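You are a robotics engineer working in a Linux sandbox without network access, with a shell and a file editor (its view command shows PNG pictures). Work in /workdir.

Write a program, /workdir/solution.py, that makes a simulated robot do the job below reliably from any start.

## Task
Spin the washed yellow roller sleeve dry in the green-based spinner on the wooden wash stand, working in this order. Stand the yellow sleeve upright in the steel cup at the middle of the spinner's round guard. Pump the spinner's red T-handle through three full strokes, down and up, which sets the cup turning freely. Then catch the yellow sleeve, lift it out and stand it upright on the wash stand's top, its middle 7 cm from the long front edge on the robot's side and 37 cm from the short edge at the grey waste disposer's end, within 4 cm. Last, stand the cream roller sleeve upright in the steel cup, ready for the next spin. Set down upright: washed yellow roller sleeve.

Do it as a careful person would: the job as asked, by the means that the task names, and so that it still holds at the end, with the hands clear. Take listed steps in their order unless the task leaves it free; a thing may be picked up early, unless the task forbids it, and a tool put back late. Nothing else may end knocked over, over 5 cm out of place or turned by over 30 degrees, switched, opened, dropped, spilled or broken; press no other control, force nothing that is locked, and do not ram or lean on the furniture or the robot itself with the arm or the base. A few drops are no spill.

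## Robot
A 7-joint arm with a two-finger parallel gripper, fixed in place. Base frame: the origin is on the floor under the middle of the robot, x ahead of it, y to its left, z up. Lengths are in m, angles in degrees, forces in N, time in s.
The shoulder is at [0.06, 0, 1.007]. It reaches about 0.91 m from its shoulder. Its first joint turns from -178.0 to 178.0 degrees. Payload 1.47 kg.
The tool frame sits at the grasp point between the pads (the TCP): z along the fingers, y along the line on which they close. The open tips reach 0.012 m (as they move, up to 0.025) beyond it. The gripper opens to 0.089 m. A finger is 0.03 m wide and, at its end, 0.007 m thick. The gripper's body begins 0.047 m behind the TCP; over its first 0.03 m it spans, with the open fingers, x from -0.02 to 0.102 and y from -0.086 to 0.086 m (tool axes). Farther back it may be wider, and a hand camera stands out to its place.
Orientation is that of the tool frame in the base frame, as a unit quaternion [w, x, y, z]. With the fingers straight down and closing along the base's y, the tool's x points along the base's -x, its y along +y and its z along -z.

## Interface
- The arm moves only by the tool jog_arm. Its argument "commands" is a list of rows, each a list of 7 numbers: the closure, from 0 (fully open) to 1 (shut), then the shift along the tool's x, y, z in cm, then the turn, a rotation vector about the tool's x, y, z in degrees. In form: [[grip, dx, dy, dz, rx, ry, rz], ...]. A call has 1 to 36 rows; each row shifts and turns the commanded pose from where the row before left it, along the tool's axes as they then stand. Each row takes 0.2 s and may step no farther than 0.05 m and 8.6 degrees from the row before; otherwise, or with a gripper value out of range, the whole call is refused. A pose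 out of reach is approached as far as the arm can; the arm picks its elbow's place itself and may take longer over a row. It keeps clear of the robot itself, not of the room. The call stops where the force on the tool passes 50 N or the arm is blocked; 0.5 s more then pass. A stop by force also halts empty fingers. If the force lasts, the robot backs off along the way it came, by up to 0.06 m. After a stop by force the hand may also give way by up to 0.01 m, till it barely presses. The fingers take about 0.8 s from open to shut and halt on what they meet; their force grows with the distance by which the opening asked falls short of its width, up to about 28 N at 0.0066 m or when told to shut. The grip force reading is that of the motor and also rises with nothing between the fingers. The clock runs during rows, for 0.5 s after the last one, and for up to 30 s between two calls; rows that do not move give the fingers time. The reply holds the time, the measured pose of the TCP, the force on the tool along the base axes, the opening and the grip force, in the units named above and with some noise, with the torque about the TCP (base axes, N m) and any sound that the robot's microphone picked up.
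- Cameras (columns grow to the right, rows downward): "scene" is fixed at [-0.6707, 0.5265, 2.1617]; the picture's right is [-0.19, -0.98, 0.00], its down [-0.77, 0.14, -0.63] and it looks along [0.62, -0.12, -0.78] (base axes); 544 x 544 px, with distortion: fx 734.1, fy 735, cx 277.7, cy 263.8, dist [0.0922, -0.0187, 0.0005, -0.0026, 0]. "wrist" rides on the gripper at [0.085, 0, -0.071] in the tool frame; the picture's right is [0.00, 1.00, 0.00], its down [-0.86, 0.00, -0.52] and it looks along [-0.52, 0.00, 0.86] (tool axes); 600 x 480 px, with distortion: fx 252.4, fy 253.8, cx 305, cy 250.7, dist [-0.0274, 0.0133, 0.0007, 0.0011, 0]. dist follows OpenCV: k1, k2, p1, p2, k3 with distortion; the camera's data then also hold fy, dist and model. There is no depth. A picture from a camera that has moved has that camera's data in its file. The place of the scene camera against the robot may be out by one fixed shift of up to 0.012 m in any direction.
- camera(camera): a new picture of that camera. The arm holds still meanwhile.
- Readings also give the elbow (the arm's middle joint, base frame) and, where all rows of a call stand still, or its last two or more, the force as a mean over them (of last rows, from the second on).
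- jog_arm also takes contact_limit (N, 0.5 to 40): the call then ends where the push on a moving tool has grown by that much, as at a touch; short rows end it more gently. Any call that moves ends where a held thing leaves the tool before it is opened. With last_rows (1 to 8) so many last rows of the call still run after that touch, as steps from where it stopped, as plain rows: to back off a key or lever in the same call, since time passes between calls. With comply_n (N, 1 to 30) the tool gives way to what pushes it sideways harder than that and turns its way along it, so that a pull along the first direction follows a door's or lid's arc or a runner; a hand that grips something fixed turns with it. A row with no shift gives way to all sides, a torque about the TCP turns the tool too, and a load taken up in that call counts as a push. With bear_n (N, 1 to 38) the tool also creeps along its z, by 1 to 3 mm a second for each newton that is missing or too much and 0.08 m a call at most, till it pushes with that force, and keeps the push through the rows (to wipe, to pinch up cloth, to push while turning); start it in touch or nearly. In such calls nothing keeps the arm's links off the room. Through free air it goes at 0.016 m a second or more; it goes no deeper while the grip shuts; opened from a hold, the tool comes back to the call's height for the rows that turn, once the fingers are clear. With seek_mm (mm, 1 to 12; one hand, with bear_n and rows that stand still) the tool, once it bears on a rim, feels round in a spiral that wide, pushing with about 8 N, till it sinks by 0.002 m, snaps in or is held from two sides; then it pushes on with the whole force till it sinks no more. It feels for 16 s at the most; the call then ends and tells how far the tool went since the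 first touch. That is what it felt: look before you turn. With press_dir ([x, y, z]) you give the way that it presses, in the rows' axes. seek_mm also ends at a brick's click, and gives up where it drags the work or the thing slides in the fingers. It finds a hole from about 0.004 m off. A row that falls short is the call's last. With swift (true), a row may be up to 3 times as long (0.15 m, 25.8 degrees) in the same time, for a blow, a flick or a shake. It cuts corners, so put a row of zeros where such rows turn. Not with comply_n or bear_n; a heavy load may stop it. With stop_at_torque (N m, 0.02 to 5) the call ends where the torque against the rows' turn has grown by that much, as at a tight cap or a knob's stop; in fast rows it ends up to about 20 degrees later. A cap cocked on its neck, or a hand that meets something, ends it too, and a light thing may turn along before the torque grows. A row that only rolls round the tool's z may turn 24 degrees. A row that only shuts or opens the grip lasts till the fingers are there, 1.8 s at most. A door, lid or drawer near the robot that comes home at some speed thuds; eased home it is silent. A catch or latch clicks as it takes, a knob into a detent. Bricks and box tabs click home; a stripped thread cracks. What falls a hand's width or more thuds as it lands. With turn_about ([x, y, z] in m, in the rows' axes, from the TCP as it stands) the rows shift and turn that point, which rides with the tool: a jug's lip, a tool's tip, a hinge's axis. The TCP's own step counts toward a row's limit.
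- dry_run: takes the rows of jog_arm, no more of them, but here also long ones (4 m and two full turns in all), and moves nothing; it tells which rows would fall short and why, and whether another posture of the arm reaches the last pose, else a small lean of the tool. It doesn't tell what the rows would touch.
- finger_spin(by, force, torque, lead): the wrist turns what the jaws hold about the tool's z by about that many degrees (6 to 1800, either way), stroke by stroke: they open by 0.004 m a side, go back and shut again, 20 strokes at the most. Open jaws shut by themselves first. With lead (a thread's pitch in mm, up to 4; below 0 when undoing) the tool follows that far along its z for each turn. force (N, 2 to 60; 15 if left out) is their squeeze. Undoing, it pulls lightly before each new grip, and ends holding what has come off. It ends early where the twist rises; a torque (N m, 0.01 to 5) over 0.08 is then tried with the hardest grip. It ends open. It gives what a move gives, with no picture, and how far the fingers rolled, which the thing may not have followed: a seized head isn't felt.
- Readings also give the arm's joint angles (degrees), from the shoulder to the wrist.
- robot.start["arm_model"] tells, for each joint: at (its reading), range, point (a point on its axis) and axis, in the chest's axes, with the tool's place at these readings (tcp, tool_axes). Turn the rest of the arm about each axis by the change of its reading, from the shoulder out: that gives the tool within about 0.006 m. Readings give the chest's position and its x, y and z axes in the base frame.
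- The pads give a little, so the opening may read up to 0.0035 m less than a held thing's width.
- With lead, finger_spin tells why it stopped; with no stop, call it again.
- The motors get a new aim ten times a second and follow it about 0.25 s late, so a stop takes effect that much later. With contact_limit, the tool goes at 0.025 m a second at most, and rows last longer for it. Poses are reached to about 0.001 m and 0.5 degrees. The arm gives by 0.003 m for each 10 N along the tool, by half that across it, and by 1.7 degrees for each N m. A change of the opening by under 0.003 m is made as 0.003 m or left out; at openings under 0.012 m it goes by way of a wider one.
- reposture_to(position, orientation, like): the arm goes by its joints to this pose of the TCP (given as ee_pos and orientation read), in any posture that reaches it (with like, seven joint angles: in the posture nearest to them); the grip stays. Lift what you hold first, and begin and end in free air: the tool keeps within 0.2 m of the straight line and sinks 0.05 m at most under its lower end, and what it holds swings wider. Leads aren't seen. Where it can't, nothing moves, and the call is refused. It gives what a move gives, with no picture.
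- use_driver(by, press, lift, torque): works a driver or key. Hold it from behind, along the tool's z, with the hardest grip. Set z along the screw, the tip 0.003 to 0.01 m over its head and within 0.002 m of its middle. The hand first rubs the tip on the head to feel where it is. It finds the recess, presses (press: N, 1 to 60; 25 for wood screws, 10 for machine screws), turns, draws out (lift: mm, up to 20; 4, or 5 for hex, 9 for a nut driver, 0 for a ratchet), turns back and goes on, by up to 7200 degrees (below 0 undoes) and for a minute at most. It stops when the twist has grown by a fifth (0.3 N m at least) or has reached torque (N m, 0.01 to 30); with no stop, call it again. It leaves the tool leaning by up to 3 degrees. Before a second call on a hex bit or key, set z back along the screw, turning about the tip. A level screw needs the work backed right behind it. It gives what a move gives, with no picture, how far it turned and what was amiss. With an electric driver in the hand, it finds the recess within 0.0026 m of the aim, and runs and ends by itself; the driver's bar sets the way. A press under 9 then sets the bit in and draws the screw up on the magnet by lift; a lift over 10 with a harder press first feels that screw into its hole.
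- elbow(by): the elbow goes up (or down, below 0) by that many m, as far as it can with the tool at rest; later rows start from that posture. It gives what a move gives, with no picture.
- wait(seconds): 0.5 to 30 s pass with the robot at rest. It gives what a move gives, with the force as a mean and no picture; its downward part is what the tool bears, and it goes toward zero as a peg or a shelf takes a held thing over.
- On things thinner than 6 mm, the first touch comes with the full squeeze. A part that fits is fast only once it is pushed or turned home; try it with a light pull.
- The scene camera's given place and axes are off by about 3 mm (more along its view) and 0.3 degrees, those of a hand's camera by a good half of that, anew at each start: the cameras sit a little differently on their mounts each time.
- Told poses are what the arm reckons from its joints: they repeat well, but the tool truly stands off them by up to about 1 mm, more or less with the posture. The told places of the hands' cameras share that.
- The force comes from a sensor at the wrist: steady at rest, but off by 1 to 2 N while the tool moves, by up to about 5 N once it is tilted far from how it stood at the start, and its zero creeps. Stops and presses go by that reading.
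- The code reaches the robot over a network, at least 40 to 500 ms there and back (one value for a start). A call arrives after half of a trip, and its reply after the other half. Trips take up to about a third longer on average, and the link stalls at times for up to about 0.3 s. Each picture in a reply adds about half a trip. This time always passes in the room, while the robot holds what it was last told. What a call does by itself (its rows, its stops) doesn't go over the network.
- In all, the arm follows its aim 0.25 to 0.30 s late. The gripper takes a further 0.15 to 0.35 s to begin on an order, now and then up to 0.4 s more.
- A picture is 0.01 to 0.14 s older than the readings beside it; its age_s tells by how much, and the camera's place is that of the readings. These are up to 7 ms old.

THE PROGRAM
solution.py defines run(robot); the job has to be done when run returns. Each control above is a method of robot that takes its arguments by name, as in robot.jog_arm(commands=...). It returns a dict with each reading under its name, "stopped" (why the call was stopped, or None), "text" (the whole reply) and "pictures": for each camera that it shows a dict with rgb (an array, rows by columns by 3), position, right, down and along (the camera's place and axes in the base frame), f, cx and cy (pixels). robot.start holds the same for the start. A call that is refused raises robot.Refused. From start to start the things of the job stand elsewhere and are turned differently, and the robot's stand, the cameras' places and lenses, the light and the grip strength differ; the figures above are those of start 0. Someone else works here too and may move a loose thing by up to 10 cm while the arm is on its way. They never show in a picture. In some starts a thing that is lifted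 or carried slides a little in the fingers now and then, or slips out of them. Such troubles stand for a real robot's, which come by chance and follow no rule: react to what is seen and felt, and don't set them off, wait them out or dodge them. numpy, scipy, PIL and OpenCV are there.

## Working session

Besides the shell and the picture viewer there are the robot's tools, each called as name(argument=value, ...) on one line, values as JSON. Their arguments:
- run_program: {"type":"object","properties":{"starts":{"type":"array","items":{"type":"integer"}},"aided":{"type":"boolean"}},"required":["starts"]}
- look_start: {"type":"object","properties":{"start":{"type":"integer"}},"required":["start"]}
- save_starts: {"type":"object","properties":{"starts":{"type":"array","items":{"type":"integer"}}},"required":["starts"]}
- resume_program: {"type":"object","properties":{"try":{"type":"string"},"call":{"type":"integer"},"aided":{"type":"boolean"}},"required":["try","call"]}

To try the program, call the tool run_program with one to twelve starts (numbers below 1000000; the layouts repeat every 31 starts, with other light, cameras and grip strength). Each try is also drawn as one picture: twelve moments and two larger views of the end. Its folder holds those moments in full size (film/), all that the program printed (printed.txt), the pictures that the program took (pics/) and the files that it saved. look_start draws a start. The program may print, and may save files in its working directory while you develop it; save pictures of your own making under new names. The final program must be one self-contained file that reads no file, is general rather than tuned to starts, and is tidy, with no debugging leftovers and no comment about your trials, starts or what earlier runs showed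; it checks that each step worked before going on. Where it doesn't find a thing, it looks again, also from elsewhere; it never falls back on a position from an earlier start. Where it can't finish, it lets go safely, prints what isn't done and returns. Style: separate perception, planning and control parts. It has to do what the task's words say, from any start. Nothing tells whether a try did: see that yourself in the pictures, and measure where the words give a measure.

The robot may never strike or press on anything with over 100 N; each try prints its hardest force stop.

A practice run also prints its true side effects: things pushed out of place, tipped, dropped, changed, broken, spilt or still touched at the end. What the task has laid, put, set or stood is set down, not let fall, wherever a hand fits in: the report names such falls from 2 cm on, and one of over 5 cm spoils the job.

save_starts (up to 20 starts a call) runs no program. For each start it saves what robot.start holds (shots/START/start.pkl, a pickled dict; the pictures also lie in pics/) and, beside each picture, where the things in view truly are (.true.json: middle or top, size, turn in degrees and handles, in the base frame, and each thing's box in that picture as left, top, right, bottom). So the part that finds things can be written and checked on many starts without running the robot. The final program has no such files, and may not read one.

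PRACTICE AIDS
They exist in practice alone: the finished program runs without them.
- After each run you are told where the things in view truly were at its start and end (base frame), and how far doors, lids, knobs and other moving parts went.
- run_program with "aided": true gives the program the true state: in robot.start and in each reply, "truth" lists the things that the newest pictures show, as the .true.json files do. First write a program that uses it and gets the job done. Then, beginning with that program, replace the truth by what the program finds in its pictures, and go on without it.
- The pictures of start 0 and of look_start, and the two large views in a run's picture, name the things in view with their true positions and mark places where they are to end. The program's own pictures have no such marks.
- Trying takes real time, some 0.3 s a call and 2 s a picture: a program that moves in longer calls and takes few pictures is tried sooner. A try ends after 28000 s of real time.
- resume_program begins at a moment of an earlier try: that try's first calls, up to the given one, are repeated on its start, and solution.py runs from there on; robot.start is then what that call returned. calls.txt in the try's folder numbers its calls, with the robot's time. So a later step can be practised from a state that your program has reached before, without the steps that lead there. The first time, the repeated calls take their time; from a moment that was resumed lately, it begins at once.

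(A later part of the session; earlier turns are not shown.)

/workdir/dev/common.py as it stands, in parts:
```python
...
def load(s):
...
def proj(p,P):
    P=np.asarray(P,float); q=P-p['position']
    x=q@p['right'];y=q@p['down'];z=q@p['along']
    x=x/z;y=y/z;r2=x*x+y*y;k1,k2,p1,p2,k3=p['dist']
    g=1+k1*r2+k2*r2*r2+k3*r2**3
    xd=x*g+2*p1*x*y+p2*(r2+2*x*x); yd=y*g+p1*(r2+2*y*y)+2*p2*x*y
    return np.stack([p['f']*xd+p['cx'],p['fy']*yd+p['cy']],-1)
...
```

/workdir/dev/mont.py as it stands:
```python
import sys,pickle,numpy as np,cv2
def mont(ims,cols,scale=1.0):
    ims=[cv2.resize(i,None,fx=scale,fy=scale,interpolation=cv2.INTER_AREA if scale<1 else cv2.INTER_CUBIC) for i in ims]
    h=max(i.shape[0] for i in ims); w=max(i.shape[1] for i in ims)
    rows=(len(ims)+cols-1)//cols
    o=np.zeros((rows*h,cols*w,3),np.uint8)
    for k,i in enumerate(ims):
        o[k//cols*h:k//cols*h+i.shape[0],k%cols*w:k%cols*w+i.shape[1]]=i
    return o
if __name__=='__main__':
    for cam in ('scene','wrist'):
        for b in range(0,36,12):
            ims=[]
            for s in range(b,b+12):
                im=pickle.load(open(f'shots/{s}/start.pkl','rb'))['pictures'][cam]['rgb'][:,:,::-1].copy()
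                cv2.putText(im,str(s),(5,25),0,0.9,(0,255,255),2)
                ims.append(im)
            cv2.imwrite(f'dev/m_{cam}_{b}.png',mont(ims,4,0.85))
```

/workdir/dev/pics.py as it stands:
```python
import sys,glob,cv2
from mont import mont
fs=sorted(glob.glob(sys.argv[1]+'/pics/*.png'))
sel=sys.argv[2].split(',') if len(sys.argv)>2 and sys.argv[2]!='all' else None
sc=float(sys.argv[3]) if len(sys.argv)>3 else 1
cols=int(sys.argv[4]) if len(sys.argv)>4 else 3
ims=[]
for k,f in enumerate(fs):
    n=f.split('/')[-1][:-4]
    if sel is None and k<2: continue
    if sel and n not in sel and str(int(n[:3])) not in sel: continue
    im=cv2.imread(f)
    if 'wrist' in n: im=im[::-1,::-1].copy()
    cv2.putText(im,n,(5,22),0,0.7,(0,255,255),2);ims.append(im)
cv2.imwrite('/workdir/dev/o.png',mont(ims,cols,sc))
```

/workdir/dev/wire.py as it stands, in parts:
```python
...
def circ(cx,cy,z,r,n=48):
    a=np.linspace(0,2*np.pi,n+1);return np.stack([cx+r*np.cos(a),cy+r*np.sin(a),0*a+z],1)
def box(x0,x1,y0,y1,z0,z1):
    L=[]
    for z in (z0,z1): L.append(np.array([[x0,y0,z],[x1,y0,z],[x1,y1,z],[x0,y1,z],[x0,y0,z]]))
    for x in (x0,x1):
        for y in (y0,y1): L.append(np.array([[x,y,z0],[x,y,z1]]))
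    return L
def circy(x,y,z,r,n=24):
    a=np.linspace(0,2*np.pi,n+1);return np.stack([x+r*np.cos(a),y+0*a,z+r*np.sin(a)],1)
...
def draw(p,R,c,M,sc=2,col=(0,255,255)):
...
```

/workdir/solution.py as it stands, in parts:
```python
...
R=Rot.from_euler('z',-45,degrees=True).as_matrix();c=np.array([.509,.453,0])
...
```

View /workdir/dev/o.png

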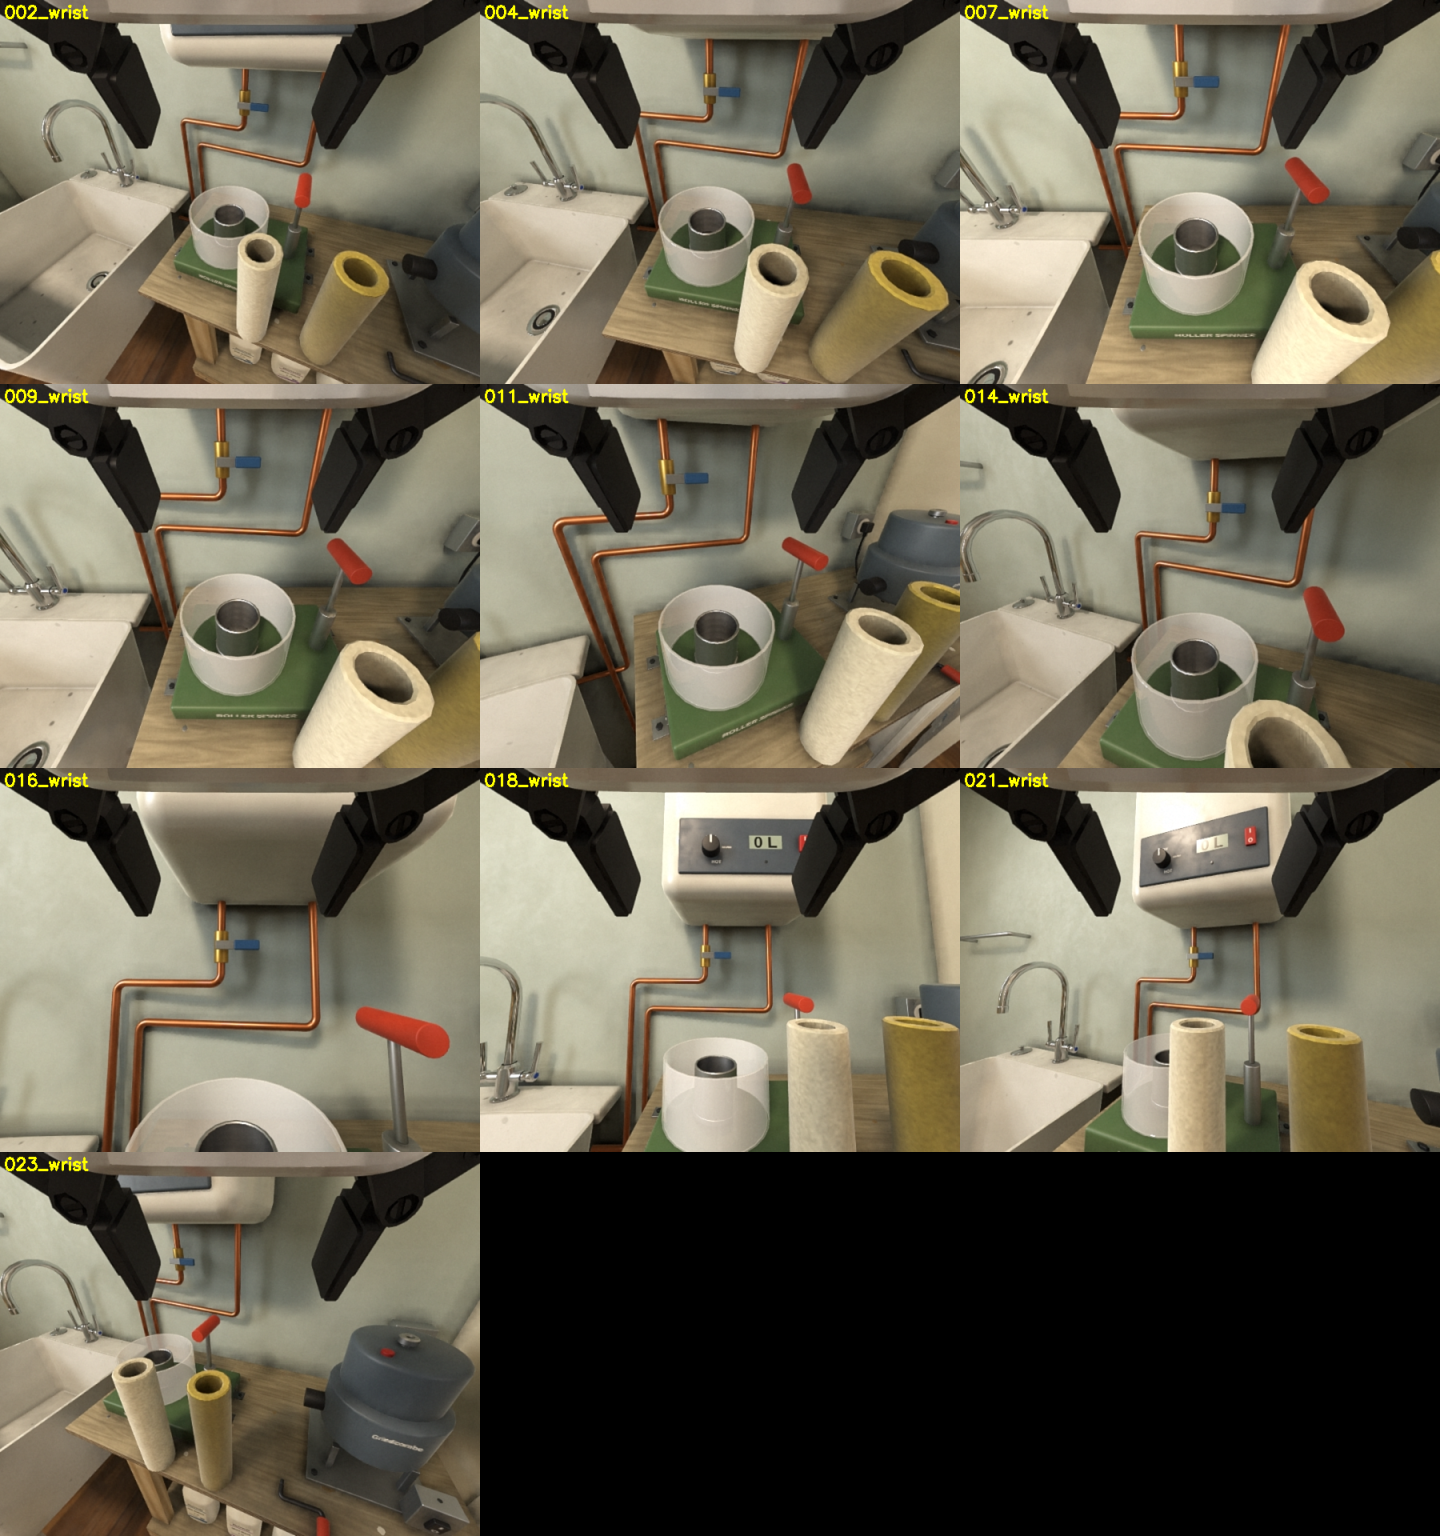

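View /workdir/dev/m_scene_0.png

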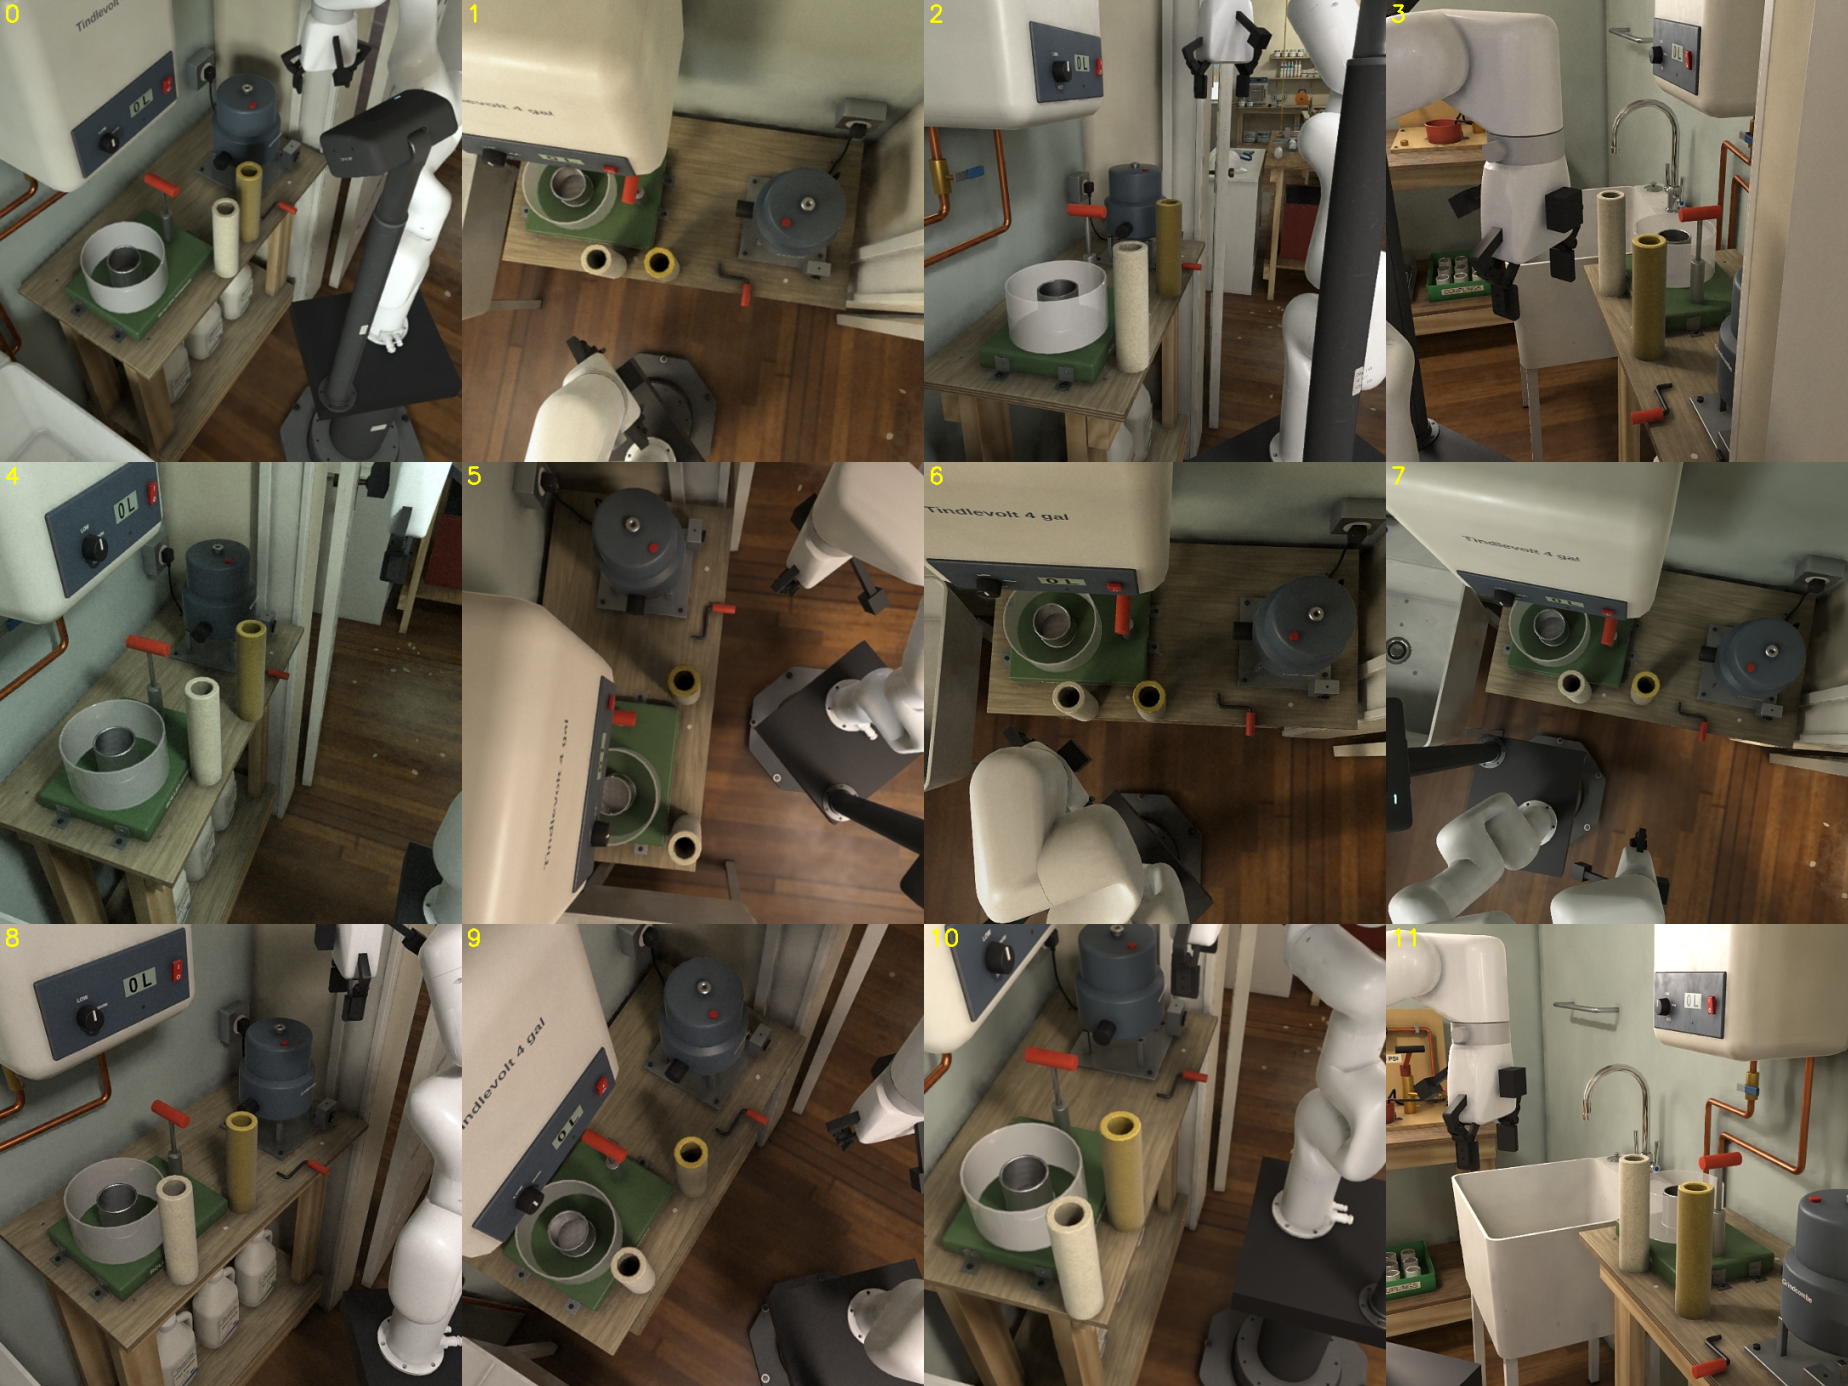

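```bash
cd /workdir/dev; python pics.py ../runs/009_start1 32,34,43,47,51,69,73,75,78 0.8 3; cp o.png o1.png; ls ../runs/010_start1/pics ../runs/011_start1/pics ../runs/012_start1/pics; cat ../shots/1/pics/000_scene.true.json | head -c 3000
```

```text
../runs/010_start1/pics:
047_wrist.json
047_wrist.png
053_wrist.json
053_wrist.png
060_wrist.json
060_wrist.png
068_wrist.json
068_wrist.png
075_wrist.json
075_wrist.png
082_wrist.json
082_wrist.png
090_wrist.json
090_wrist.png
097_wrist.json
097_wrist.png
104_wrist.json
104_wrist.png
111_wrist.json
111_wrist.png
118_wrist.json
118_wrist.png
125_wrist.json
125_wrist.png
128_wrist.json
128_wrist.png

../runs/011_start1/pics:
045_wrist.json
045_wrist.png
047_wrist.json
047_wrist.png
049_wrist.json
049_wrist.png
051_wrist.json
051_wrist.png
054_wrist.json
054_wrist.png
056_wrist.json
056_wrist.png
058_wrist.json
058_wrist.png
060_wrist.json
060_wrist.png
062_wrist.json
062_wrist.png

../runs/012_start1/pics:
047_wrist.json
047_wrist.png
054_wrist.json
054_wrist.png
061_wrist.json
061_wrist.png
068_wrist.json
068_wrist.png
075_wrist.json
075_wrist.png
083_wrist.json
083_wrist.png
090_wrist.json
090_wrist.png
097_wrist.json
097_wrist.png
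104_wrist.json
104_wrist.png
111_wrist.json
111_wrist.png
118_wrist.json
118_wrist.png
125_wrist.json
125_wrist.png
128_wrist.json
128_wrist.png
{"time_s": 0.0, "things": [{"name": "washed roller sleeve", "centre": [0.376, 0.351, 1.014], "size": [0.06, 0.052, 0.228], "yaw": 2.0, "tilt": 0, "foot_top_z": [0.9, 1.128], "box": [214, 290, 256, 331]}, {"name": "roller spinner cup", "top": [0.318, 0.615, 0.952], "size": [0.064, 0.064], "yaw": -45.0}, {"name": "roller spinner plunger", "centre": [0.424, 0.509, 1.122], "handles": [[0.424, 0.509, 1.143]], "moves": "slides", "axis": [0.0, 0.0, -1.0], "now": -0.0, "shut_open": [0.0, 0.08], "box": [188, 206, 209, 240]}, {"name": "wash stand top", "top": [0.509, 0.453, 0.9], "size": [0.76, 0.36], "yaw": -45.0}, {"name": "roller sleeve", "centre": [0.283, 0.429, 1.014], "size": [0.06, 0.052, 0.228], "yaw": -60.0, "tilt": 0, "foot_top_z": [0.9, 1.128], "box": [139, 287, 194, 328]}, {"name": "water heater switch", "centre": [0.404, 0.475, 1.415], "handles": [[0.402, 0.473, 1.404]], "moves": "turns", "axis": [-0.71, 0.71, 0.0], "pivot": [0.404, 0.475, 1.415], "now": -7.0, "shut_open": [-7.0, 7.0], "box": [165, 194, 184, 204]}, {"name": "water heater thermostat", "centre": [0.279, 0.59, 1.405], "handles": [[0.276, 0.588, 1.405]], "moves": "turns", "axis": [0.71, 0.71, 0.0], "pivot": [0.286, 0.598, 1.405], "now": 0.0, "shut_open": [0.0, 160.0], "box": [22, 175, 53, 197]}, {"name": "waste disposer reset button", "centre": [0.612, 0.265, 1.162], "handles": [[0.612, 0.265, 1.165]], "moves": "slides", "axis": [0.0, 0.0, -1.0], "now": -0.0, "shut_open": [0.0, 0.003], "box": [376, 257, 387, 267]}]}
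```

View /workdir/dev/o1.png

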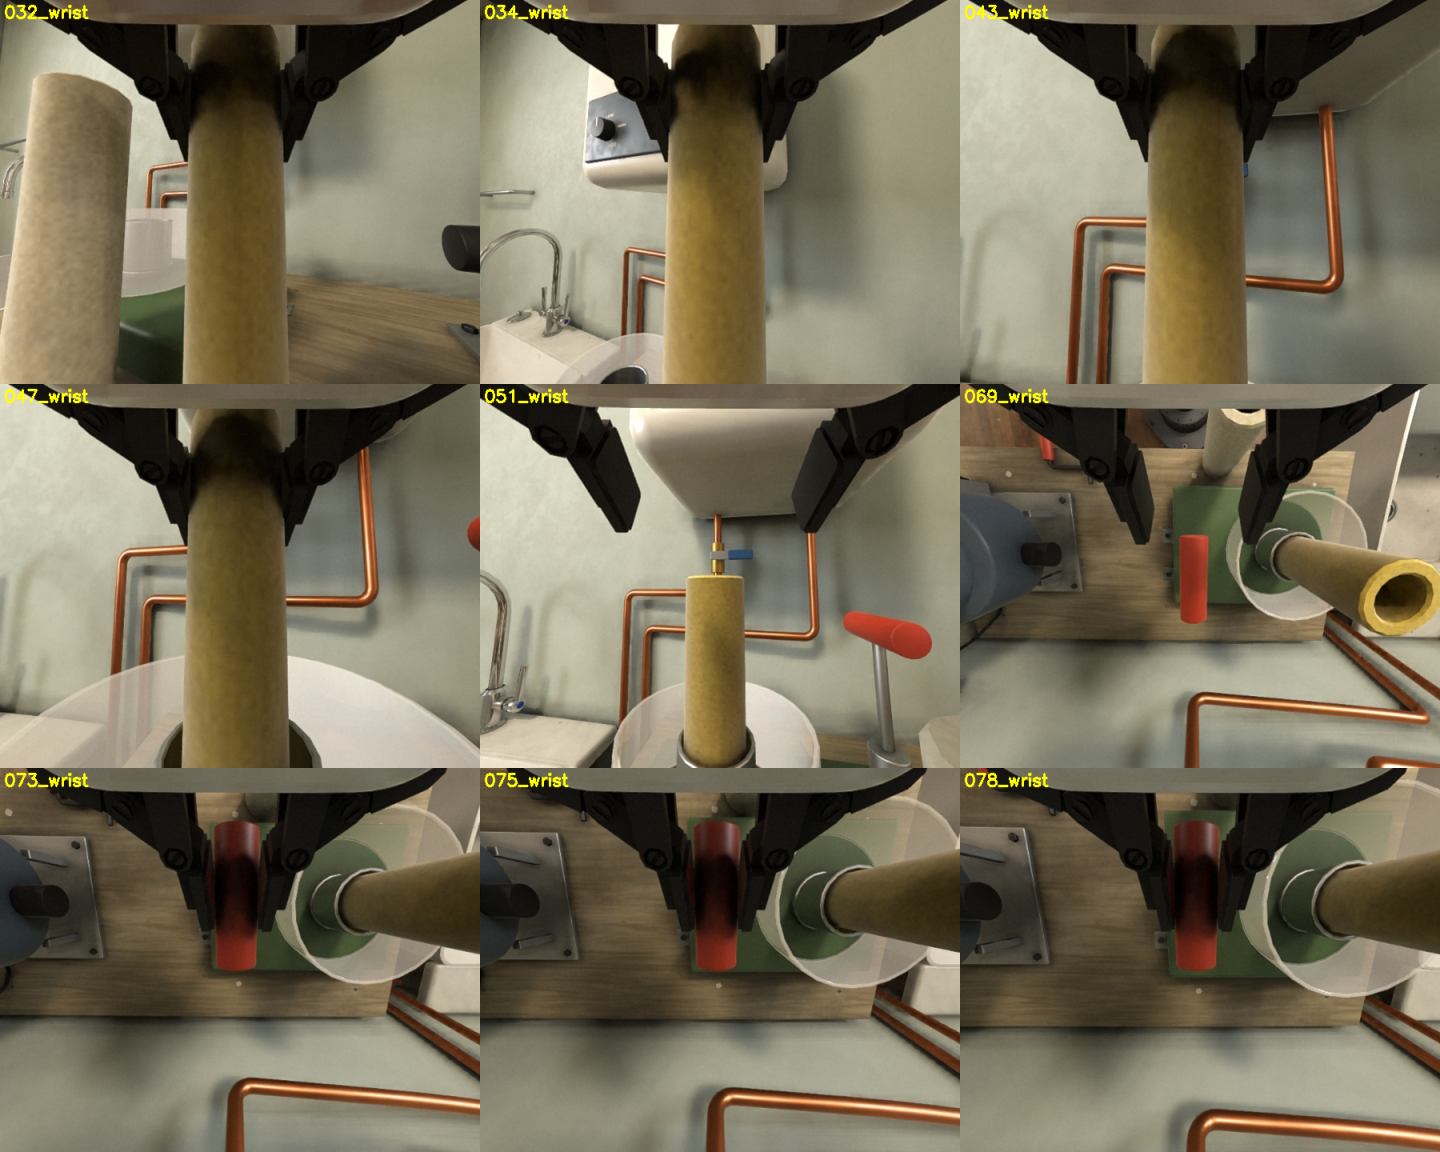

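```bash
cd /workdir/dev; cat > z1.py <<'E'
import pickle,numpy as np,cv2,sys
from wire import *
from mont import mont
d=pickle.load(open('../runs/005_start1/exp.pkl','rb'));R,c=d['R'],d['c']
M=box(-.4,.4,-.2,.2,.875,.9)+box(-.355,-.055,-.125,.105,.905,.94)
M+=[circ(-.25,-.02,1.05,.092),circ(-.25,-.02,.94,.092),circ(-.25,-.02,1.028,.035)]
M+=[circy(-.1,-.065,1.143,.0125),circy(-.1,.025,1.143,.0125),circ(-.1,-.02,1.04,.013),circ(-.1,-.02,.94,.013)]
ims=[]
for k in (2,4,5,8):
    p=d['pics'][k][0]
    im=draw(p,R,c,M,3)[::-1,::-1]
    uv=proj(p,np.array([[-.2,-.02,1.02]])@R.T+c)[0]
    u=int((599-uv[0])*3);v=int((479-uv[1])*3)
    u=min(max(u,450),1800-450);v=min(max(v,400),1440-400)
    ims.append(im[v-400:v+400,u-450:u+450].copy())
cv2.imwrite('o.png',mont(ims,2))
E
python z1.py
```

```text
(no output)
```

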